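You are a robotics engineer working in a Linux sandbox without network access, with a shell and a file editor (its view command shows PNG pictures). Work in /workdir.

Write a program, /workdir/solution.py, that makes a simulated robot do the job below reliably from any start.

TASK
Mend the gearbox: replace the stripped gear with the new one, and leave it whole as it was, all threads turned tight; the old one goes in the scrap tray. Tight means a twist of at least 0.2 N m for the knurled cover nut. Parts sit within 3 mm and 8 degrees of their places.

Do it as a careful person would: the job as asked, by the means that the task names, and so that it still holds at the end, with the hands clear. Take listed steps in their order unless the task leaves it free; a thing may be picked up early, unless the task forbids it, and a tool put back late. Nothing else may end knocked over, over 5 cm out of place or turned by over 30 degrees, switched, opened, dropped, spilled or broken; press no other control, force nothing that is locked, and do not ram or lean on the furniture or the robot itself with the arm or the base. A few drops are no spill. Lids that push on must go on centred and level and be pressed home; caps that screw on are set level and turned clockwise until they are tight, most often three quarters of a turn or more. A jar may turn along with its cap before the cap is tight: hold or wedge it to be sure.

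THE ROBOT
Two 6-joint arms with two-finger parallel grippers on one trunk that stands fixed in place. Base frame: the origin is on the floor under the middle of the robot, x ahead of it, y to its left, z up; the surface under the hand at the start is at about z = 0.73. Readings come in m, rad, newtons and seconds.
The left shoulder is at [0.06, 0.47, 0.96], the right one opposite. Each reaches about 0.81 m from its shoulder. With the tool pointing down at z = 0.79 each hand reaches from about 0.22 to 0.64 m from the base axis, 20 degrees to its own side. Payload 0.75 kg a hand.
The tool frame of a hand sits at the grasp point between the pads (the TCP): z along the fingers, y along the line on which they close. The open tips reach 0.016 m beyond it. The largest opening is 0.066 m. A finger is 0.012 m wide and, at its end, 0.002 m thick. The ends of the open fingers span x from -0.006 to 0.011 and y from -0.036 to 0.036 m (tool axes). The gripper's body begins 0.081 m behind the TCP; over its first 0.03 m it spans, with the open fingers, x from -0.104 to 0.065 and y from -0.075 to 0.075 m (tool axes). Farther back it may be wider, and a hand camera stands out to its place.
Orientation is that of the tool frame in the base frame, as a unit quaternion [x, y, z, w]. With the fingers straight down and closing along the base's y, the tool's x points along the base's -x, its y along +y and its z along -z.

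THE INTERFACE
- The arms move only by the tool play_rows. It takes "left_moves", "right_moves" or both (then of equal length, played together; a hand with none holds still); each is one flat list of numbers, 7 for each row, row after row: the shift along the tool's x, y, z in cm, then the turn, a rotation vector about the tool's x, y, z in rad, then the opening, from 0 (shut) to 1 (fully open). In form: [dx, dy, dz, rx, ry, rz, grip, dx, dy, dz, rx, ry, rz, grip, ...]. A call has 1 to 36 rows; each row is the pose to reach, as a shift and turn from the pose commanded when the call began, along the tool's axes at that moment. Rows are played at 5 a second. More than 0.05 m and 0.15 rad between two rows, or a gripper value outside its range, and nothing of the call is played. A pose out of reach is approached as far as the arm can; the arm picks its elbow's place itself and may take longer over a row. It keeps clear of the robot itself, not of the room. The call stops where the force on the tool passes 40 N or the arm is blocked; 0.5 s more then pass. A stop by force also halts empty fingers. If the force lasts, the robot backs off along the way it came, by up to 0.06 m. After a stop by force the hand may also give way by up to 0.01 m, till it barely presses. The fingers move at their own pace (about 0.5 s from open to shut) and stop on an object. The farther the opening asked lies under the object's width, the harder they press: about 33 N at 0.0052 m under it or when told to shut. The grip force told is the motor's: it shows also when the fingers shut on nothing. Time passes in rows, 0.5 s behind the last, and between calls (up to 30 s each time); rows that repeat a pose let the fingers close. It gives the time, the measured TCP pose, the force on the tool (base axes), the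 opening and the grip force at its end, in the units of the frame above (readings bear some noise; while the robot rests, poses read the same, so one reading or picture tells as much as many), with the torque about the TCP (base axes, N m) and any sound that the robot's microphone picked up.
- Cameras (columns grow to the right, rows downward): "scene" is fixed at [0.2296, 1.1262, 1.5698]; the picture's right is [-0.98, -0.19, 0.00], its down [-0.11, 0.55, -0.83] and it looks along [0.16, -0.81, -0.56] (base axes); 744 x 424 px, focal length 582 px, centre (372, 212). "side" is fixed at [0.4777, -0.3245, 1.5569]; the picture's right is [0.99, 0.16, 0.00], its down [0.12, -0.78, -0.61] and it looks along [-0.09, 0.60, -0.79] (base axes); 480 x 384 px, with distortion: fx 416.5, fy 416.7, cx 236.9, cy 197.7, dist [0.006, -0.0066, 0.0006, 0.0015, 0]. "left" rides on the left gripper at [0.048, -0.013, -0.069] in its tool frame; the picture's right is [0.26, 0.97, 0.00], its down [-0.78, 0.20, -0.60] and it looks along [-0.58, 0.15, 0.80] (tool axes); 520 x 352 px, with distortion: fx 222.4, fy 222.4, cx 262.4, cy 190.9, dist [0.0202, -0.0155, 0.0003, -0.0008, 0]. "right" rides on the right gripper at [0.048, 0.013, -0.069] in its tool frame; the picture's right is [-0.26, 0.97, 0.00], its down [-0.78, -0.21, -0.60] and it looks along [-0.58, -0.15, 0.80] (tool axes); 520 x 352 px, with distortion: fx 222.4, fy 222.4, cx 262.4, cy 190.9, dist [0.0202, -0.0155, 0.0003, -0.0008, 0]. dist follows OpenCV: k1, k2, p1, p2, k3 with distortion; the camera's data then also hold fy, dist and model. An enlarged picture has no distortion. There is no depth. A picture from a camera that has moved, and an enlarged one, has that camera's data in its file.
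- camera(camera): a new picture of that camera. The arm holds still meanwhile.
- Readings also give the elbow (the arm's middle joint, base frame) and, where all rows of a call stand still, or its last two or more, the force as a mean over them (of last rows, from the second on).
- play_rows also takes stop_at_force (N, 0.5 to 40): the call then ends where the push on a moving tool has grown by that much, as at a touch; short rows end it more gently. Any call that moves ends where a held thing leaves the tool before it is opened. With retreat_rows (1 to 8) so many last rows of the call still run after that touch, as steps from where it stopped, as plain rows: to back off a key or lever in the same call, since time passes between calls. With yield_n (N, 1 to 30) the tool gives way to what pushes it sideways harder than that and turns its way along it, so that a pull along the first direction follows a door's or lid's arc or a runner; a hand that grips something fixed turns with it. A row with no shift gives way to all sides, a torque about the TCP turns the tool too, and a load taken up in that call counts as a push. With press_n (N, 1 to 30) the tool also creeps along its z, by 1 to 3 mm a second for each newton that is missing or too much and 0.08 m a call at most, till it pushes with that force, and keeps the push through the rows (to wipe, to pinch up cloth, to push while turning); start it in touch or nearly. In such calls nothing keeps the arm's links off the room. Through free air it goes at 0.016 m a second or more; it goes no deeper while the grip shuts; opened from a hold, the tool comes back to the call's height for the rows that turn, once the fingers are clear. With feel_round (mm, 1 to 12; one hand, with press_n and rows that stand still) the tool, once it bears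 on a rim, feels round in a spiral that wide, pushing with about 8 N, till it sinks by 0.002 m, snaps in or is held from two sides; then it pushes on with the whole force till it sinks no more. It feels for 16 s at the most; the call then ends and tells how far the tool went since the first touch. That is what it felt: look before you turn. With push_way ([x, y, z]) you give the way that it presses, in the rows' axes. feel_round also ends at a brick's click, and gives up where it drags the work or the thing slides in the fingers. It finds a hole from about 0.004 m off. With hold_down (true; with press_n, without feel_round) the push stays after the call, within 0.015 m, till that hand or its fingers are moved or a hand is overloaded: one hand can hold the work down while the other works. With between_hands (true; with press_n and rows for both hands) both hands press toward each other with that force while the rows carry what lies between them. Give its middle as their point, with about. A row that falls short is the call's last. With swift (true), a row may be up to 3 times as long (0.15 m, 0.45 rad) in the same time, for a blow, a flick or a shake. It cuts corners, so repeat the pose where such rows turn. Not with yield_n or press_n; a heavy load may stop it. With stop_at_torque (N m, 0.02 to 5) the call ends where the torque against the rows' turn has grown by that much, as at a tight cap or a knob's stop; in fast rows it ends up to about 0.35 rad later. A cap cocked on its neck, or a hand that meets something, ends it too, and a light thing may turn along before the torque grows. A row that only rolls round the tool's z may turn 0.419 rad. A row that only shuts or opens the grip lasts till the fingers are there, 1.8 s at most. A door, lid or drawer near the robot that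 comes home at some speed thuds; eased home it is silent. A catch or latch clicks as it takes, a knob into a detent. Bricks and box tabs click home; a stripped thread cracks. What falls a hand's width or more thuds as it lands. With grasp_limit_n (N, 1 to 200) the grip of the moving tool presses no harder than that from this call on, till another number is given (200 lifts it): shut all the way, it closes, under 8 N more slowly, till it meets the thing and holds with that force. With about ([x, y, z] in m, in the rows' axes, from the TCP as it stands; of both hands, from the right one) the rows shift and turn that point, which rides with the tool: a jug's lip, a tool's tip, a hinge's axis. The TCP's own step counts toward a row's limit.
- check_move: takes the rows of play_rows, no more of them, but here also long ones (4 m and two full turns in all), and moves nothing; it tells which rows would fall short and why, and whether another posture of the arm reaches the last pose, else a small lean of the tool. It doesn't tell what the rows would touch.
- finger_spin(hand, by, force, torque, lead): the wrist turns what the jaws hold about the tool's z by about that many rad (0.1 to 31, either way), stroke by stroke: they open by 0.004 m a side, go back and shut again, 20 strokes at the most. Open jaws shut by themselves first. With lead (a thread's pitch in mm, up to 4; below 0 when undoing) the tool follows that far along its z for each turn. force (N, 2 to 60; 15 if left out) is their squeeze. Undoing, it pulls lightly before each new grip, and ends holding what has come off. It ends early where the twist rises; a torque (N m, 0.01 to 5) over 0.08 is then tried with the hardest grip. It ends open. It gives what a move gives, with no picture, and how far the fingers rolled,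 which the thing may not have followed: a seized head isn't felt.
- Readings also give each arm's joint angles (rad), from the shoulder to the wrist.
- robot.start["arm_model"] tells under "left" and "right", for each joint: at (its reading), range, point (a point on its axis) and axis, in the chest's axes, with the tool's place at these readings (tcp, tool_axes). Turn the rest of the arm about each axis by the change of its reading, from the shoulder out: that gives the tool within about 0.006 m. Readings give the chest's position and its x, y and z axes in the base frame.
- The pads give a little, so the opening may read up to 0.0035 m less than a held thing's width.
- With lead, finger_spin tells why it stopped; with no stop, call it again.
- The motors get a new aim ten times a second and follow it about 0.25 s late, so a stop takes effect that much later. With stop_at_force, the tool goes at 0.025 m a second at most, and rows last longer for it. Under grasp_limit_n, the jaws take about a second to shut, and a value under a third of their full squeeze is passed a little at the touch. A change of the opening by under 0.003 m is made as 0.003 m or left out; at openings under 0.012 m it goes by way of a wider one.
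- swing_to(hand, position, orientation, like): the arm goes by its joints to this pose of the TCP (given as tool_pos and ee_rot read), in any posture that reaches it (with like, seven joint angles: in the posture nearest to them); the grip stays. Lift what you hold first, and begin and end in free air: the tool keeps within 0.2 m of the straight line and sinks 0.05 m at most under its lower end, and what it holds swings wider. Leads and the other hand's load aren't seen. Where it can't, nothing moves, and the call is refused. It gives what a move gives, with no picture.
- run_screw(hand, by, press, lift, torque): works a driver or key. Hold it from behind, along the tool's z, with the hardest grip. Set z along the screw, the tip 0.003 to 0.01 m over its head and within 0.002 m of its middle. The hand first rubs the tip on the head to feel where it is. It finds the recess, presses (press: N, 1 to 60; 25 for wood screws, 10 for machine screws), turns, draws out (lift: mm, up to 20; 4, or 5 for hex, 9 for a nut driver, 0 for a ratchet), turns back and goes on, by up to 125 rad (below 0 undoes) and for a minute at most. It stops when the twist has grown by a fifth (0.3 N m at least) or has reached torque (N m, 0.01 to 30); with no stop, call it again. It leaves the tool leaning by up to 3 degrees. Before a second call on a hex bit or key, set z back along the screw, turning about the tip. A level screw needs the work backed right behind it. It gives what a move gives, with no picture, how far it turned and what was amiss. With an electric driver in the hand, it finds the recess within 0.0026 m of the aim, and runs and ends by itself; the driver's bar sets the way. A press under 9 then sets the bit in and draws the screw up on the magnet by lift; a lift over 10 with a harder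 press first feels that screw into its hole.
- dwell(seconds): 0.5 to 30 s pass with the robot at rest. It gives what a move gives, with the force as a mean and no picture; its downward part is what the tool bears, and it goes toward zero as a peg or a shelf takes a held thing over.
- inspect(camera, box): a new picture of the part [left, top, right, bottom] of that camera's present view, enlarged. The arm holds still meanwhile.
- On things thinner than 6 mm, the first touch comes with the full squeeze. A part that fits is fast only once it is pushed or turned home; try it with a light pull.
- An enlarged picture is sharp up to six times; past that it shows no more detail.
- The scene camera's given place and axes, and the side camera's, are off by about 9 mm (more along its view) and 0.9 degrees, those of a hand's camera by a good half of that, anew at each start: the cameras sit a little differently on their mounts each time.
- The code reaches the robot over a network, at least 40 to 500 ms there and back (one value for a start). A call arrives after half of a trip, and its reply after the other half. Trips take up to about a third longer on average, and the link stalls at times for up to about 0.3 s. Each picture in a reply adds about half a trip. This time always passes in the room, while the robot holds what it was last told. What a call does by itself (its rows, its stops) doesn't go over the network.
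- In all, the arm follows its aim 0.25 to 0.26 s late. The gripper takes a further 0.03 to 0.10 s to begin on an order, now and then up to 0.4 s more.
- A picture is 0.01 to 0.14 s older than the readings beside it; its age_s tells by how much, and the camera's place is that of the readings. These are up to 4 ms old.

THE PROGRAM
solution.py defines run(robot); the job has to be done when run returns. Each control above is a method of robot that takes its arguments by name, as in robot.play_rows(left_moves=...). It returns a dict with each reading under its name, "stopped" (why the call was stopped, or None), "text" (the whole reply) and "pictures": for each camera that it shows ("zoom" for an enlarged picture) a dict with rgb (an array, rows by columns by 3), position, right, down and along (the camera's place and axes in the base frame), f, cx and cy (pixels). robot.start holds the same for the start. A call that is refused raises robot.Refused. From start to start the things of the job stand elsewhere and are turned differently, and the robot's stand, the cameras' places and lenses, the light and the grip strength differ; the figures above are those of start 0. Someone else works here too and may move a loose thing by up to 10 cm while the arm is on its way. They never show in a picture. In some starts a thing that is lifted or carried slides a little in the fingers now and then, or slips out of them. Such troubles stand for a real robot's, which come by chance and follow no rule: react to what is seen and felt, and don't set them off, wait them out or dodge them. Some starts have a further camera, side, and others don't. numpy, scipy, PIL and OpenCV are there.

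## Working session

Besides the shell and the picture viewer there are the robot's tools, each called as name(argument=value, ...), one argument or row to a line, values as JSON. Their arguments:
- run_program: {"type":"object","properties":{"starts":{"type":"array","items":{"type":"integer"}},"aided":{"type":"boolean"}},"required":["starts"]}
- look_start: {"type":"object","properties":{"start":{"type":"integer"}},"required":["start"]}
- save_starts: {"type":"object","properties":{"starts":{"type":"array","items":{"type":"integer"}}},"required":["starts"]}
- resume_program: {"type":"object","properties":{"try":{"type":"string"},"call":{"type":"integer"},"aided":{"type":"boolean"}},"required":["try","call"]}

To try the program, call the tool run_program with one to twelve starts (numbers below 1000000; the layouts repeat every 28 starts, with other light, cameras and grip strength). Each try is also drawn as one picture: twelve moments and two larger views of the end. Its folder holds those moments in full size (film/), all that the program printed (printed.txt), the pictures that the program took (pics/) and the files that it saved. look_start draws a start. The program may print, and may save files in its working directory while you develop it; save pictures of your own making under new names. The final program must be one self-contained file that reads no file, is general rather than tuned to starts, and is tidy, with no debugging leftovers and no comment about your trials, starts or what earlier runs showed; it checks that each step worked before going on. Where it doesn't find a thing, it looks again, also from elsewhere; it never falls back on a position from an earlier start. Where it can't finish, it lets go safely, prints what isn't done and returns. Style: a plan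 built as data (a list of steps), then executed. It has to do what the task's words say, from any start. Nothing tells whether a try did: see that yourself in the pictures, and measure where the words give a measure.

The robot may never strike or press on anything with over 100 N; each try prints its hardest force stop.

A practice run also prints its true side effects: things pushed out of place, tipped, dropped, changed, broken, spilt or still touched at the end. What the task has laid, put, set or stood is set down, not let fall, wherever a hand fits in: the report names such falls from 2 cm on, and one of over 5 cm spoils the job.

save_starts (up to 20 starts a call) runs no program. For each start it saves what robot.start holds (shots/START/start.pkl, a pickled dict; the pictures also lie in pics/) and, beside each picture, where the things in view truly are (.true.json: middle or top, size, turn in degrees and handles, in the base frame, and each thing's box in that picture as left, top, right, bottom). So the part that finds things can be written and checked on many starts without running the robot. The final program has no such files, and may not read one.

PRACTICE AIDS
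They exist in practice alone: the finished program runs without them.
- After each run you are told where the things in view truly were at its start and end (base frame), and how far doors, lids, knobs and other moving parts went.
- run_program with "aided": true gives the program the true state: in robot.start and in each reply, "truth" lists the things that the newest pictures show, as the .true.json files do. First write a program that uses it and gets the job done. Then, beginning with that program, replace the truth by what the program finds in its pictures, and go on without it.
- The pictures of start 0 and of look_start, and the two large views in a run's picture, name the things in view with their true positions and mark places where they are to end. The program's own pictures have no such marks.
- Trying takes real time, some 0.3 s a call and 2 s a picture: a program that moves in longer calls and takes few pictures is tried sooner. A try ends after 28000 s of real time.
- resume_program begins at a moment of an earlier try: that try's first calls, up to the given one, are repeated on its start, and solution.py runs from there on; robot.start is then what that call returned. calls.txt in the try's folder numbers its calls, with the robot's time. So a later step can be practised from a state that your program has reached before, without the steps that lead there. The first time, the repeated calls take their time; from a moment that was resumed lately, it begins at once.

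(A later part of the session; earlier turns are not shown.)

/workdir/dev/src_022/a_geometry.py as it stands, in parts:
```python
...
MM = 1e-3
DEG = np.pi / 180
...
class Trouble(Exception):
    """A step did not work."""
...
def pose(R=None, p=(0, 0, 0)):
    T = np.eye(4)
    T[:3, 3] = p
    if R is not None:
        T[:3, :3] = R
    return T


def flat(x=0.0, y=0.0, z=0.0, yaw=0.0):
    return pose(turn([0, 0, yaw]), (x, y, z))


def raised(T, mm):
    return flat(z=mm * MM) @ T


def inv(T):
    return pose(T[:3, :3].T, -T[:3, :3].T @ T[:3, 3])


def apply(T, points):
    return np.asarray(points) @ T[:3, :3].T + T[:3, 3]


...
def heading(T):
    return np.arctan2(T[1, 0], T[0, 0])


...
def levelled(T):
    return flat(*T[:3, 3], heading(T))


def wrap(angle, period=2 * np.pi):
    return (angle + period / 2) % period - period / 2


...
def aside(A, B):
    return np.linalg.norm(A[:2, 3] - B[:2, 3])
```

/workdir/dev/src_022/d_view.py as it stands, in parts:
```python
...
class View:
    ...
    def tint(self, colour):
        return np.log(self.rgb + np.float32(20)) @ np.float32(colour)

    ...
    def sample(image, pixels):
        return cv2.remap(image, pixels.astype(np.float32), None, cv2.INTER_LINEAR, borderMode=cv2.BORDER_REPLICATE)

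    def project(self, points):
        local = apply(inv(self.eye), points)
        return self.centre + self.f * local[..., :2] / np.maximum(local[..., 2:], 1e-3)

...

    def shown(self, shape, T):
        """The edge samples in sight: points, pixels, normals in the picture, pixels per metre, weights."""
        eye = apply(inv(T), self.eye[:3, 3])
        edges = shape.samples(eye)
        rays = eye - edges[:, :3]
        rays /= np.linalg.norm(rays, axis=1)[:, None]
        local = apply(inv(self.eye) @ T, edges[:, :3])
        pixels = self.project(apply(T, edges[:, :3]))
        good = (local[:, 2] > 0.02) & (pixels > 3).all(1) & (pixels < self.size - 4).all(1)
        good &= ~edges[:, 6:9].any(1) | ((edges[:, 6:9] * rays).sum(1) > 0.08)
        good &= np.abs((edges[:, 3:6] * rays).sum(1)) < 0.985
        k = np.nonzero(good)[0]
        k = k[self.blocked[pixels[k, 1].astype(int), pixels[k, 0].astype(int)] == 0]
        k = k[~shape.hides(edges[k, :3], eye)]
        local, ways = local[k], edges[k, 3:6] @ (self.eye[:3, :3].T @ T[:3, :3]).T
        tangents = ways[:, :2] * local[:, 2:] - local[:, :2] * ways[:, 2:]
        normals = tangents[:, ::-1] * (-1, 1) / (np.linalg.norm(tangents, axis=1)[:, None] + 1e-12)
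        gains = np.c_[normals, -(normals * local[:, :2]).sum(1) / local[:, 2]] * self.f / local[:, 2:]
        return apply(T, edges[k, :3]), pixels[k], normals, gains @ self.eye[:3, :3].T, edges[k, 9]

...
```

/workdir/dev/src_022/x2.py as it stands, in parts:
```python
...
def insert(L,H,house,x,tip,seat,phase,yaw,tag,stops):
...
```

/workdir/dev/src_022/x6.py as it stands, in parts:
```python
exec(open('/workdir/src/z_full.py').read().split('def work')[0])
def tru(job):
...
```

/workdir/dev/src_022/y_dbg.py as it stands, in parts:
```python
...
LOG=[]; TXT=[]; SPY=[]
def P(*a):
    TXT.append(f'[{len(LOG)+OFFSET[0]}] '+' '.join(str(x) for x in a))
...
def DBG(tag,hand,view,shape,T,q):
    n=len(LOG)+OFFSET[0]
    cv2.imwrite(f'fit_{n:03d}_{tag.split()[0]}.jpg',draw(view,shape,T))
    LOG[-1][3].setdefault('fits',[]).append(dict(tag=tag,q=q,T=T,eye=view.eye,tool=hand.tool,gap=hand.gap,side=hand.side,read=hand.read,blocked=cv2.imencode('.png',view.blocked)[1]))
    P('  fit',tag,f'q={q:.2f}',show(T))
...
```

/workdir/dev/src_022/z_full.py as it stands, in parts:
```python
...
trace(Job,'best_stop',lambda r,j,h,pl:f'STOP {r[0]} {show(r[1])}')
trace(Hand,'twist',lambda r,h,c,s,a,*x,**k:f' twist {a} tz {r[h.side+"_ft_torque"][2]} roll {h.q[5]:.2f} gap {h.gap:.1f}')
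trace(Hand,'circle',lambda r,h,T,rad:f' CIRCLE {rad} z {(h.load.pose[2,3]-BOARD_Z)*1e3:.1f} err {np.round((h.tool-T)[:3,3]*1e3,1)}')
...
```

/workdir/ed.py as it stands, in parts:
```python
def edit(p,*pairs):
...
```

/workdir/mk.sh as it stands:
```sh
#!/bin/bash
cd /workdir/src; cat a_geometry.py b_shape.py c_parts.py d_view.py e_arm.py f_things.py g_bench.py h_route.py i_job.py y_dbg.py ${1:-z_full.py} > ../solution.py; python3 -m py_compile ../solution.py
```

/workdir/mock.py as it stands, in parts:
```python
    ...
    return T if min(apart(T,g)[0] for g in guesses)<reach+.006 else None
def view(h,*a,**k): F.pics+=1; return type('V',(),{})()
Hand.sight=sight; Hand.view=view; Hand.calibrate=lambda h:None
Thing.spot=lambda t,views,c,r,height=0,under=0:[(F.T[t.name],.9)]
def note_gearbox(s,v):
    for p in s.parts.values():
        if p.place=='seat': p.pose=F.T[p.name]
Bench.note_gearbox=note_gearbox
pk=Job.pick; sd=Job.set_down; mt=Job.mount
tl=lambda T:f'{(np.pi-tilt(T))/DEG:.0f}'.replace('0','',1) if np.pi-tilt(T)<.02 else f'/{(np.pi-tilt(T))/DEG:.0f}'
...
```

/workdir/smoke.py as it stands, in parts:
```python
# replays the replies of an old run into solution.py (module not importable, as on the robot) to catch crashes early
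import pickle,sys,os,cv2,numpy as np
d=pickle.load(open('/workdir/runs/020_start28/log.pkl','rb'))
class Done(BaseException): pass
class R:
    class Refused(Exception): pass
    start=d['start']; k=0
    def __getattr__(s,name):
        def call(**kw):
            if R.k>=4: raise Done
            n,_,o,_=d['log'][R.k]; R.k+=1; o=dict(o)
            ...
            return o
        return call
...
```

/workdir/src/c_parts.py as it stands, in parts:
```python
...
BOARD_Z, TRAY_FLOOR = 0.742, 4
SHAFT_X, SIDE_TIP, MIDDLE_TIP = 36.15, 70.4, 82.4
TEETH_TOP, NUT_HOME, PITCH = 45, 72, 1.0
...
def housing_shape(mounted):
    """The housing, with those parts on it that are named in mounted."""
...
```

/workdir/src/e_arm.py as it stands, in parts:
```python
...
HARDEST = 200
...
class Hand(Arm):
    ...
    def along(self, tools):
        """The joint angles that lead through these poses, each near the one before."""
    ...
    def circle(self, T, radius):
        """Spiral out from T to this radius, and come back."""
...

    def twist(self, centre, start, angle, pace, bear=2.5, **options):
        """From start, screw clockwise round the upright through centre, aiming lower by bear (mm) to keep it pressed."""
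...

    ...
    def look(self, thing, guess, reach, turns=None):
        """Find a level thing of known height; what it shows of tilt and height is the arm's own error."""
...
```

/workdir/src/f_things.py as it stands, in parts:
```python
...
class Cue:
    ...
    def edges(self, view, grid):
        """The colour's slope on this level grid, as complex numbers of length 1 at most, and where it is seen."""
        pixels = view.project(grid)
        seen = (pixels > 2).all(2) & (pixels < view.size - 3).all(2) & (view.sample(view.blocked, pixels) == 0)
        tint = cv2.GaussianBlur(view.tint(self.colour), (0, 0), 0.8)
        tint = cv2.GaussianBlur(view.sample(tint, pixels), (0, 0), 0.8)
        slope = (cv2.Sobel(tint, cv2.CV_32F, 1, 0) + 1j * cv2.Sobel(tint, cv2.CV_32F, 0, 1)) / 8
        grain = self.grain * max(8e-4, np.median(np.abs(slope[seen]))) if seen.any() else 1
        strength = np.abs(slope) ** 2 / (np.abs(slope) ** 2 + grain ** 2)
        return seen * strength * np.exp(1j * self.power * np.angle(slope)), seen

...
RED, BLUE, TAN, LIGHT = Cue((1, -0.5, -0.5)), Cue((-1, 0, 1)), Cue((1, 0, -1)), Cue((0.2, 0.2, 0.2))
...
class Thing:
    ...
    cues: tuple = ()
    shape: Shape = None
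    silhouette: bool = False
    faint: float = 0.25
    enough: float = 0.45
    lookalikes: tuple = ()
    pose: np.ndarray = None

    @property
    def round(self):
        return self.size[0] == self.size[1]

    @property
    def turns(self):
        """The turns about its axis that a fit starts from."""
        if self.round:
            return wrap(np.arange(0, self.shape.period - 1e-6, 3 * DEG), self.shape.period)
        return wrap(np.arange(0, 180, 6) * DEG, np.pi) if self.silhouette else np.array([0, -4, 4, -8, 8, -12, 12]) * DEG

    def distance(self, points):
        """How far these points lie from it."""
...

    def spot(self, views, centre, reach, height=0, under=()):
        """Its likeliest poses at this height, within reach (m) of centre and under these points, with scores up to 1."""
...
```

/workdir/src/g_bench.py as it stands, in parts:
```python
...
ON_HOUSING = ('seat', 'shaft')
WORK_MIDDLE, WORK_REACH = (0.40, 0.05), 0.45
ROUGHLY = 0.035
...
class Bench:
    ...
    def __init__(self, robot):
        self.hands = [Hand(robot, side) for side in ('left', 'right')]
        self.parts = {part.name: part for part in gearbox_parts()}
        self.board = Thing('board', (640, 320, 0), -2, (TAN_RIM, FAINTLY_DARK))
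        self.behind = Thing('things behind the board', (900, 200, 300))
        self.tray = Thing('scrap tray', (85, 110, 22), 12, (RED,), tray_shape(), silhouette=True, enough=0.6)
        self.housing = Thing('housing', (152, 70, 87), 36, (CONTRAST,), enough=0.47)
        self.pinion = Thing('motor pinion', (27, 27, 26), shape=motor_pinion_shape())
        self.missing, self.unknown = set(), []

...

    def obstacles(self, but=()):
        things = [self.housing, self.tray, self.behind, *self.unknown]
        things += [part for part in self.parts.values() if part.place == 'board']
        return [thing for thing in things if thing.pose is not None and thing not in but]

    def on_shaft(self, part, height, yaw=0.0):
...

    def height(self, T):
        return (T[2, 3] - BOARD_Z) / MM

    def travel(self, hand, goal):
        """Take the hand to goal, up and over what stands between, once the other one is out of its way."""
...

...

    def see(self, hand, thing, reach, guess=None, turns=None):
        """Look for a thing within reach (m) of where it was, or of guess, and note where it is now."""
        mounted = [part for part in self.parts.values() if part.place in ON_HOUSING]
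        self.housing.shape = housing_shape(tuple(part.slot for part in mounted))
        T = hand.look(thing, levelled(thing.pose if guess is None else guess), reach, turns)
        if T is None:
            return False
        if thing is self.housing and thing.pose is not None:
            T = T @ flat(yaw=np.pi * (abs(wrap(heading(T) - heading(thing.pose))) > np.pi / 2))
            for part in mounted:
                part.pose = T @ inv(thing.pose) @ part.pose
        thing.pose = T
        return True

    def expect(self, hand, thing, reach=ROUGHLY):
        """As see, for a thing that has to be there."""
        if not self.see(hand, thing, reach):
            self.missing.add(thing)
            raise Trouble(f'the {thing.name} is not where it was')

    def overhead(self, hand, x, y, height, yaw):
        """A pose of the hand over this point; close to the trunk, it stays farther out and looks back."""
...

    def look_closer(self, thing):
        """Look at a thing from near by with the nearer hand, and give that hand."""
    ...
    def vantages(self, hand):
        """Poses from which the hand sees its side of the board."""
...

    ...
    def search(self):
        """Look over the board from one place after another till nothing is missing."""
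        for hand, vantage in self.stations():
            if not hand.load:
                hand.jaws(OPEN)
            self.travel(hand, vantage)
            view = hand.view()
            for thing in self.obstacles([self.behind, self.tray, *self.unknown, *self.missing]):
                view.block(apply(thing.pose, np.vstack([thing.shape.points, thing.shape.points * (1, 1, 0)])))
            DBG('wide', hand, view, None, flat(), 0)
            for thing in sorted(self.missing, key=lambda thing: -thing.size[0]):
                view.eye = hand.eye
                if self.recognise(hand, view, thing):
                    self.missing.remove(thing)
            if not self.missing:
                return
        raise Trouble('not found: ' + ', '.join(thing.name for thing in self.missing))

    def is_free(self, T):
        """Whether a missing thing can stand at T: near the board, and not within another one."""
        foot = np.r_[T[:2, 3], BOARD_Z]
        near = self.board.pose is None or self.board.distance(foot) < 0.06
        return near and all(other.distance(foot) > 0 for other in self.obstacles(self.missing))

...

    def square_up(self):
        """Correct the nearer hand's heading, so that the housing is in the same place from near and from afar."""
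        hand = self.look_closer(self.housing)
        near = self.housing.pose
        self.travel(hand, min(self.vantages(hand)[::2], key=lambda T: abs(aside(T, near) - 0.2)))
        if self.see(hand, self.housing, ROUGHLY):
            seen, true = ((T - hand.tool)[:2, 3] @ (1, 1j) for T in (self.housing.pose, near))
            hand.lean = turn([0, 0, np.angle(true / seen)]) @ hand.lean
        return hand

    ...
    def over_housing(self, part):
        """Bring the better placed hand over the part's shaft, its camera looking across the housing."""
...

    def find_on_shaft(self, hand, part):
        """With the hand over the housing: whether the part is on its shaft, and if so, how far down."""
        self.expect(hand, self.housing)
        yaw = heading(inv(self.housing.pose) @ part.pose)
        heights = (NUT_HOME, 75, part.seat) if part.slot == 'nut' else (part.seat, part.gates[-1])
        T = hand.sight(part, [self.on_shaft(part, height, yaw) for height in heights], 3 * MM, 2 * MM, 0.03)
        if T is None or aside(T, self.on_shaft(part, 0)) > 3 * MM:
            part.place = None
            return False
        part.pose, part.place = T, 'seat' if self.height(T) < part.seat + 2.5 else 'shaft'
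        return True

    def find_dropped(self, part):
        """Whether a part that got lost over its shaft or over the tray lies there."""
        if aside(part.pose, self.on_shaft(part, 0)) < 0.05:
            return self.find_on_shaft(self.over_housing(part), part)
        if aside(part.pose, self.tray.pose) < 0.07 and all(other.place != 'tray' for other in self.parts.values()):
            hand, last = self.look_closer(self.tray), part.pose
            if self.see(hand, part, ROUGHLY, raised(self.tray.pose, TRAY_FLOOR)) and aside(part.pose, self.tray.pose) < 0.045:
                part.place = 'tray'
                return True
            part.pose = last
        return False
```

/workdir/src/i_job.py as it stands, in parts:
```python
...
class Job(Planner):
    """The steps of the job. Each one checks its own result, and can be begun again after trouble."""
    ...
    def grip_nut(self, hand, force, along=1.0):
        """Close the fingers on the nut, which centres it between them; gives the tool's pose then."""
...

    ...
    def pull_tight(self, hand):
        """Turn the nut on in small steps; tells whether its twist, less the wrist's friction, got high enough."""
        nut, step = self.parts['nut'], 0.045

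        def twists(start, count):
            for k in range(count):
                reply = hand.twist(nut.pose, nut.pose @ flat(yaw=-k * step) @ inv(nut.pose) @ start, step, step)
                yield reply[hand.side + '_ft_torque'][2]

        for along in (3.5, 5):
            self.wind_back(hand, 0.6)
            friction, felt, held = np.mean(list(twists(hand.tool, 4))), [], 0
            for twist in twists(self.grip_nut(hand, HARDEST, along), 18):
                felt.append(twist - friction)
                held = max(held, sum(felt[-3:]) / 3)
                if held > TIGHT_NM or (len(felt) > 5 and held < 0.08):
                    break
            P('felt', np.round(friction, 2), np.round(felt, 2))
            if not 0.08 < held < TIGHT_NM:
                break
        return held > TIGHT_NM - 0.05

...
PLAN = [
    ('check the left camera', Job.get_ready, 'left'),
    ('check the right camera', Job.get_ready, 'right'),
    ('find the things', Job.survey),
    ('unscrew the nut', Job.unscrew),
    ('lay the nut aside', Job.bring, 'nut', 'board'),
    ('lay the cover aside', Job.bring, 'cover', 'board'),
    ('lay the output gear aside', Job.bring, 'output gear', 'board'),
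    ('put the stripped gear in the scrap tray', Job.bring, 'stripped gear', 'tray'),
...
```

```bash
cd /workdir && cp -r src dev/src_026 && cat > e1.py <<'E'
from ed import edit
edit('d_view.py',("""    def shown(self, shape, T):""","""    def shows(self, pixels):
        return (pixels > 2).all(2) & (pixels < self.size - 3).all(2) & (self.sample(self.blocked, pixels) == 0)

    def shown(self, shape, T):"""))
edit('f_things.py',("""        seen = (pixels > 2).all(2) & (pixels < view.size - 3).all(2) & (view.sample(view.blocked, pixels) == 0)
""","""        seen = view.shows(pixels)
"""))
edit('g_bench.py',
("self.missing, self.unknown = set(), []","self.missing, self.unknown, self.absences = set(), [], []"),
("""        if thing is self.housing and thing.pose is not None:
            T = T @ flat(yaw=np.pi * (abs(wrap(heading(T) - heading(thing.pose))) > np.pi / 2))
            for part in mounted:
                part.pose = T @ inv(thing.pose) @ part.pose
        thing.pose = T
        return True
""","""        last = thing.pose
        if last is not None and not thing.round and abs(wrap(heading(T) - heading(last))) > np.pi / 2:
            T = T @ flat(yaw=np.pi)
        thing.pose = T
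        for part in mounted if thing is self.housing else ():
            part.pose = self.on_seat(part) if last is None else T @ inv(last) @ part.pose
        return True
"""),
("""    def height(self, T):""","""    def on_seat(self, part):
        return self.on_shaft(part, NUT_HOME if part.slot == 'nut' else part.seat)

    def height(self, T):"""),
("""            self.missing.add(thing)
            raise Trouble(f'the {thing.name} is not where it was')""","""            self.missing.add(thing)
            self.absences.append((thing, thing.pose))
            raise Trouble(f'the {thing.name} is not where it was')"""),
("""        raise Trouble('not found: ' + ', '.join(thing.name for thing in self.missing))
""","""        self.absences.clear()
        raise Trouble('not found: ' + ', '.join(thing.name for thing in self.missing))
"""),
(("    def is_free(self, T):","    def square_up"),'''    def can_stand(self, thing, T):
        """Whether a missing thing can be at T: by the board, within no other, and not looked for there twice in vain."""
        foot = np.r_[T[:2, 3], BOARD_Z]
        near = self.board.pose is None or self.board.distance(foot) < 0.06
        in_vain = sum(other is thing and aside(T, place) < 0.02 for other, place in self.absences)
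        return near and in_vain < 2 and all(other.distance(foot) > 0 for other in self.obstacles(self.missing))

    def recognise(self, hand, view, thing):
        """Try the likeliest places of a thing in a wide view, each with a closer look."""
        guesses, turns, last = thing.spot([view], WORK_MIDDLE, WORK_REACH), None, thing.pose
        if last is not None:
            guesses.sort(key=lambda guess: 0.5 * aside(guess[0], last) - guess[1])
        if thing is self.housing:
            nut, turns = self.parts['nut'], np.arange(0, np.pi, 5 * DEG)
            if nut.place in ON_HOUSING:
                guesses = nut.spot([view], WORK_MIDDLE, WORK_REACH, NUT_HOME)[:3] + guesses[:2]
        guesses = [flat(*T[:2, 3], BOARD_Z, heading(T)) for T, score in guesses if score > thing.faint]
        for guess in [T for T in guesses if self.can_stand(thing, T)][:6]:
            T = self.find(hand, thing, 0.025, guess, turns)
            view.eye = hand.eye
            if T is not None and self.can_stand(thing, T):
                if view.shows(view.project(apply(T, thing.shape.points))[None]).mean() > 0.55:
                    self.note(thing, T)
                    return True
        return False

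'''),
("""            for thing in sorted(self.missing, key=lambda thing: -thing.size[0]):
                view.eye = hand.eye
                if self.recognise(hand, view, thing):
                    self.missing.remove(thing)
""","""            for thing in sorted(self.missing, key=lambda thing: -thing.size[0]):
                if self.recognise(hand, view, thing):
                    self.missing.remove(thing)
                    if isinstance(thing, Part):
                        thing.place = 'board'
"""),
(("    def see(self, hand","    def expect"),'''    def find(self, hand, thing, reach, guess, turns=None):
        """The pose of a thing within reach (m) of guess, or None."""
        self.housing.shape = housing_shape(tuple(part.slot for part in self.mounted))
        return hand.look(thing, levelled(guess), reach, turns)

    def note(self, thing, T):
        """Note where a thing is now. It keeps its ends, and the housing takes its parts along."""
        last = thing.pose
        if last is not None and not thing.round and abs(wrap(heading(T) - heading(last))) > np.pi / 2:
            T = T @ flat(yaw=np.pi)
        thing.pose = T
        for part in self.mounted if thing is self.housing else ():
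            part.pose = self.on_seat(part) if last is None else T @ inv(last) @ part.pose

    def see(self, hand, thing, reach):
        """Look for a thing within reach (m) of where it was, and note where it is now."""
        T = self.find(hand, thing, reach, thing.pose)
        if T is not None:
            self.note(thing, T)
        return T is not None

'''),
("""    def obstacles(self, but=()):""","""    @property
    def mounted(self):
        return [part for part in self.parts.values() if part.place in ON_HOUSING]

    def obstacles(self, but=()):"""),
(("            hand, last = self.look_closer(self.tray), part.pose","        return False"),
'''            T = self.find(self.look_closer(self.tray), part, ROUGHLY, raised(self.tray.pose, TRAY_FLOOR))
            if T is not None and aside(T, self.tray.pose) < 0.045:
                part.pose, part.place = T, 'tray'
                return True
'''),
("""    def find_on_shaft(self""",'''    def tell_ends_apart(self):
        """With the cover off, turn the housing's frame so that the blue output gear is at its front end."""
        hand = self.over_housing(self.parts['nut'])
        self.expect(hand, self.housing)
        ring = np.c_[circle(16), np.full(48, 55)] * MM
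        rings = np.array([apply(self.housing.pose @ flat(x * MM), ring) for x in (SHAFT_X, -SHAFT_X)])
        view = hand.view(np.vstack(rings), 5 * MM)
        pixels = view.project(rings)
        tints = np.ma.array(view.sample(view.tint(BLUE.colour), pixels), mask=~view.shows(pixels))
        front, back = np.ma.median(tints, 1).filled(np.nan)
        P('blueness', front, back)
        if not abs(front - back) > 0.25:
            raise Trouble('the output gear does not stand out by its colour')
        if back > front:
            for thing in (self.housing, self.parts['cover']):
                thing.pose = thing.pose @ flat(yaw=np.pi)
            for part in self.mounted:
                part.pose = self.on_seat(part)

    def find_on_shaft(self'''),
)
edit('i_job.py',
("""    ('lay the output gear aside'""","""    ('find the output gear', Job.tell_ends_apart),
    ('lay the output gear aside'"""),
(("        def twists(start, count):","        for along in"),'''        def twists(start, count, press):
            bear = 2.5 if press else 0
            for k in range(count):
                reply = hand.twist(nut.pose, nut.pose @ flat(yaw=-k * step) @ inv(nut.pose) @ start, step, step, bear)
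                if press and hand.push < press:
                    bear = min(bear + 1.5, 9)
                yield reply[hand.side + '_ft_torque'][2]

'''),
("""        for along in (3.5, 5):""","""        for along, press in ((3.5, 5), (5, 8)):"""),
("twists(hand.tool, 4)","twists(hand.tool, 4, 0)"),
("twists(self.grip_nut(hand, HARDEST, along), 18)","twists(self.grip_nut(hand, HARDEST, along), 18, press)"),
('''"""Turn the nut on in small steps; tells whether its twist, less the wrist's friction, got high enough."""''',
 '''"""Turn the nut on in small steps, pressing the housing down so that it does not turn along.

        Tells whether the twist, less the wrist's friction, got high enough.
        """'''),
)
edit('y_dbg.py',("""tz {r[h.side+"_ft_torque"][2]} roll""","""tz {r[h.side+"_ft_torque"][2]} bear {x[1:]} push {h.push} roll"""))
E
python3 e1.py && grep -n "def note\|\.note(\|self.see(" src/[a-i]*.py
```

```text
Traceback (most recent call last):
  File "/workdir/e1.py", line 149, in <module>
    edit('y_dbg.py',("""tz {r[h.side+"_ft_torque"][2]} roll""","""tz {r[h.side+"_ft_torque"][2]} bear {x[1:]} push {h.push} roll"""))
    ~~~~^^^^^^^^^^^^^^^^^^^^^^^^^^^^^^^^^^^^^^^^^^^^^^^^^^^^^^^^^^^^^^^^^^^^^^^^^^^^^^^^^^^^^^^^^^^^^^^^^^^^^^^^^^^^^^^^^^^^^^^^^^^^^
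  File "/workdir/ed.py", line 7, in edit
    assert s.count(a)==1,(p,a,s.count(a)); s=s.replace(a,b)
           ^^^^^^^^^^^^^
AssertionError: ('/workdir/src/y_dbg.py', 'tz {r[h.side+"_ft_torque"][2]} roll', 0)
```

```bash
cd /workdir && grep -n "twist" src/y_dbg.py src/z_full.py | cut -c1-60; python3 - <<'E'
from ed import edit
edit('z_full.py',("""tz {r[h.side+"_ft_torque"][2]} roll""","""tz {r[h.side+"_ft_torque"][2]} bear {x[1:]} push {h.push} roll"""))
s=open('/workdir/src/z_full.py').read()
open('/workdir/src/x10.py','w').write(s+'''
def extra(job):
    rng=np.random.default_rng(len(LOG))
    for name in ('cover','cover','cover','nut','output gear'):
        last=job.parts[name].pose[:2,3]+rng.uniform(-.07,.07,2)
        hand=max(job.hands,key=lambda hand:hand.outward*job.parts[name].pose[1,3])
        job.travel(hand,job.overhead(hand,last[0]-0.09,last[1],0.25,0)); DBG('extra',hand,hand.view(),None,flat(),0)
    hand=max(job.hands,key=lambda hand:hand.outward*job.parts['cover'].pose[1,3])
    for T in job.vantages(hand)[:4]:
        job.travel(hand,T); DBG('extra',hand,hand.view(),None,flat(),0)
PLAN.insert(8,('extra views',extra))
''')
s=open('/workdir/mock.py').read()
i=s.index('def note_gearbox'); j=s.index('pk=Job.pick')
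s=s[:i]+'''Bench.tell_ends_apart=lambda s:s.over_housing(s.parts['nut'])
'''+s[j:]
s=s.replace("return type('V',(),{})()","return type('V',(),dict(shows=lambda s,p:np.ones(3),project=lambda s,p:p,block=lambda s,p:0))()")
open('/workdir/mock.py','w').write(s)
E
grep -n "note_gearbox" *.py src/*.py; ./mk.sh x10.py && python3 smoke.py && python3 mock.py 0 3 13
```

```text
src/z_full.py:19:trace(Hand,'twist',lambda r,h,c,s,a,*x,**k:
solution.py:1068:            self.note_gearbox(view)
solution.py:1073:    def note_gearbox(self, view):
smoke okTraceback (most recent call last):
  File "/workdir/mock.py", line 71, in <module>
    try: execute(job)
         ~~~~~~~^^^^^
  File "<string>", line 1643, in execute
  File "<string>", line 1631, in attempt
  File "<string>", line 1136, in tell_ends_apart
AttributeError: 'V' object has no attribute 'sample'
```

```bash
cd /workdir && python3 - <<'E'
for f in ('mock.py',):
    s=open(f).read()
    s=s.replace("Bench.tell_ends_apart=lambda s:s.over_housing(s.parts['nut'])","PLAN[:]=[p for p in PLAN if p[1] is not Job.tell_ends_apart]")
    open(f,'w').write(s)
E
head -5 mock2.py | cut -c1-150; python3 mock.py 0 3 13
```

```text
# the mock with a mover: every part on the board is moved (once per pick, with some chance) when the hand sets out for it
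import sys
args=sys.argv[1:]; sys.argv=sys.argv[:1]
exec(open('mock.py').read())
def view(h,*a,**k): F.pics+=1; return type('V',(),{'block':lambda *a:None})()
The gearbox is mended.
0 334 112 828 4s >(0.43,0.43) | L cov >(0.54,0.26) | L out >(0.51,0.41) | L/10 str >tray | L new >S | L out >S | L cov >S | L nut >S
The gearbox is mended.
3 339 112 861 4s >(0.30,0.19) | L cov >(0.29,0.06) | L out >(0.31,0.26) | R/28 str >tray | R/28 new >S | L out >S | L cov >S | L nut >S
The gearbox is mended.
13 378 122 936 5s >(0.42,0.33) | L cov >(0.40,0.23) | L out >(0.50,0.33) | L str >(0.35,-0.02) | R str >tray | R/10 new >(0.35,-0.02) | L new >S | L out >S | L cov >S | L nut >S
```

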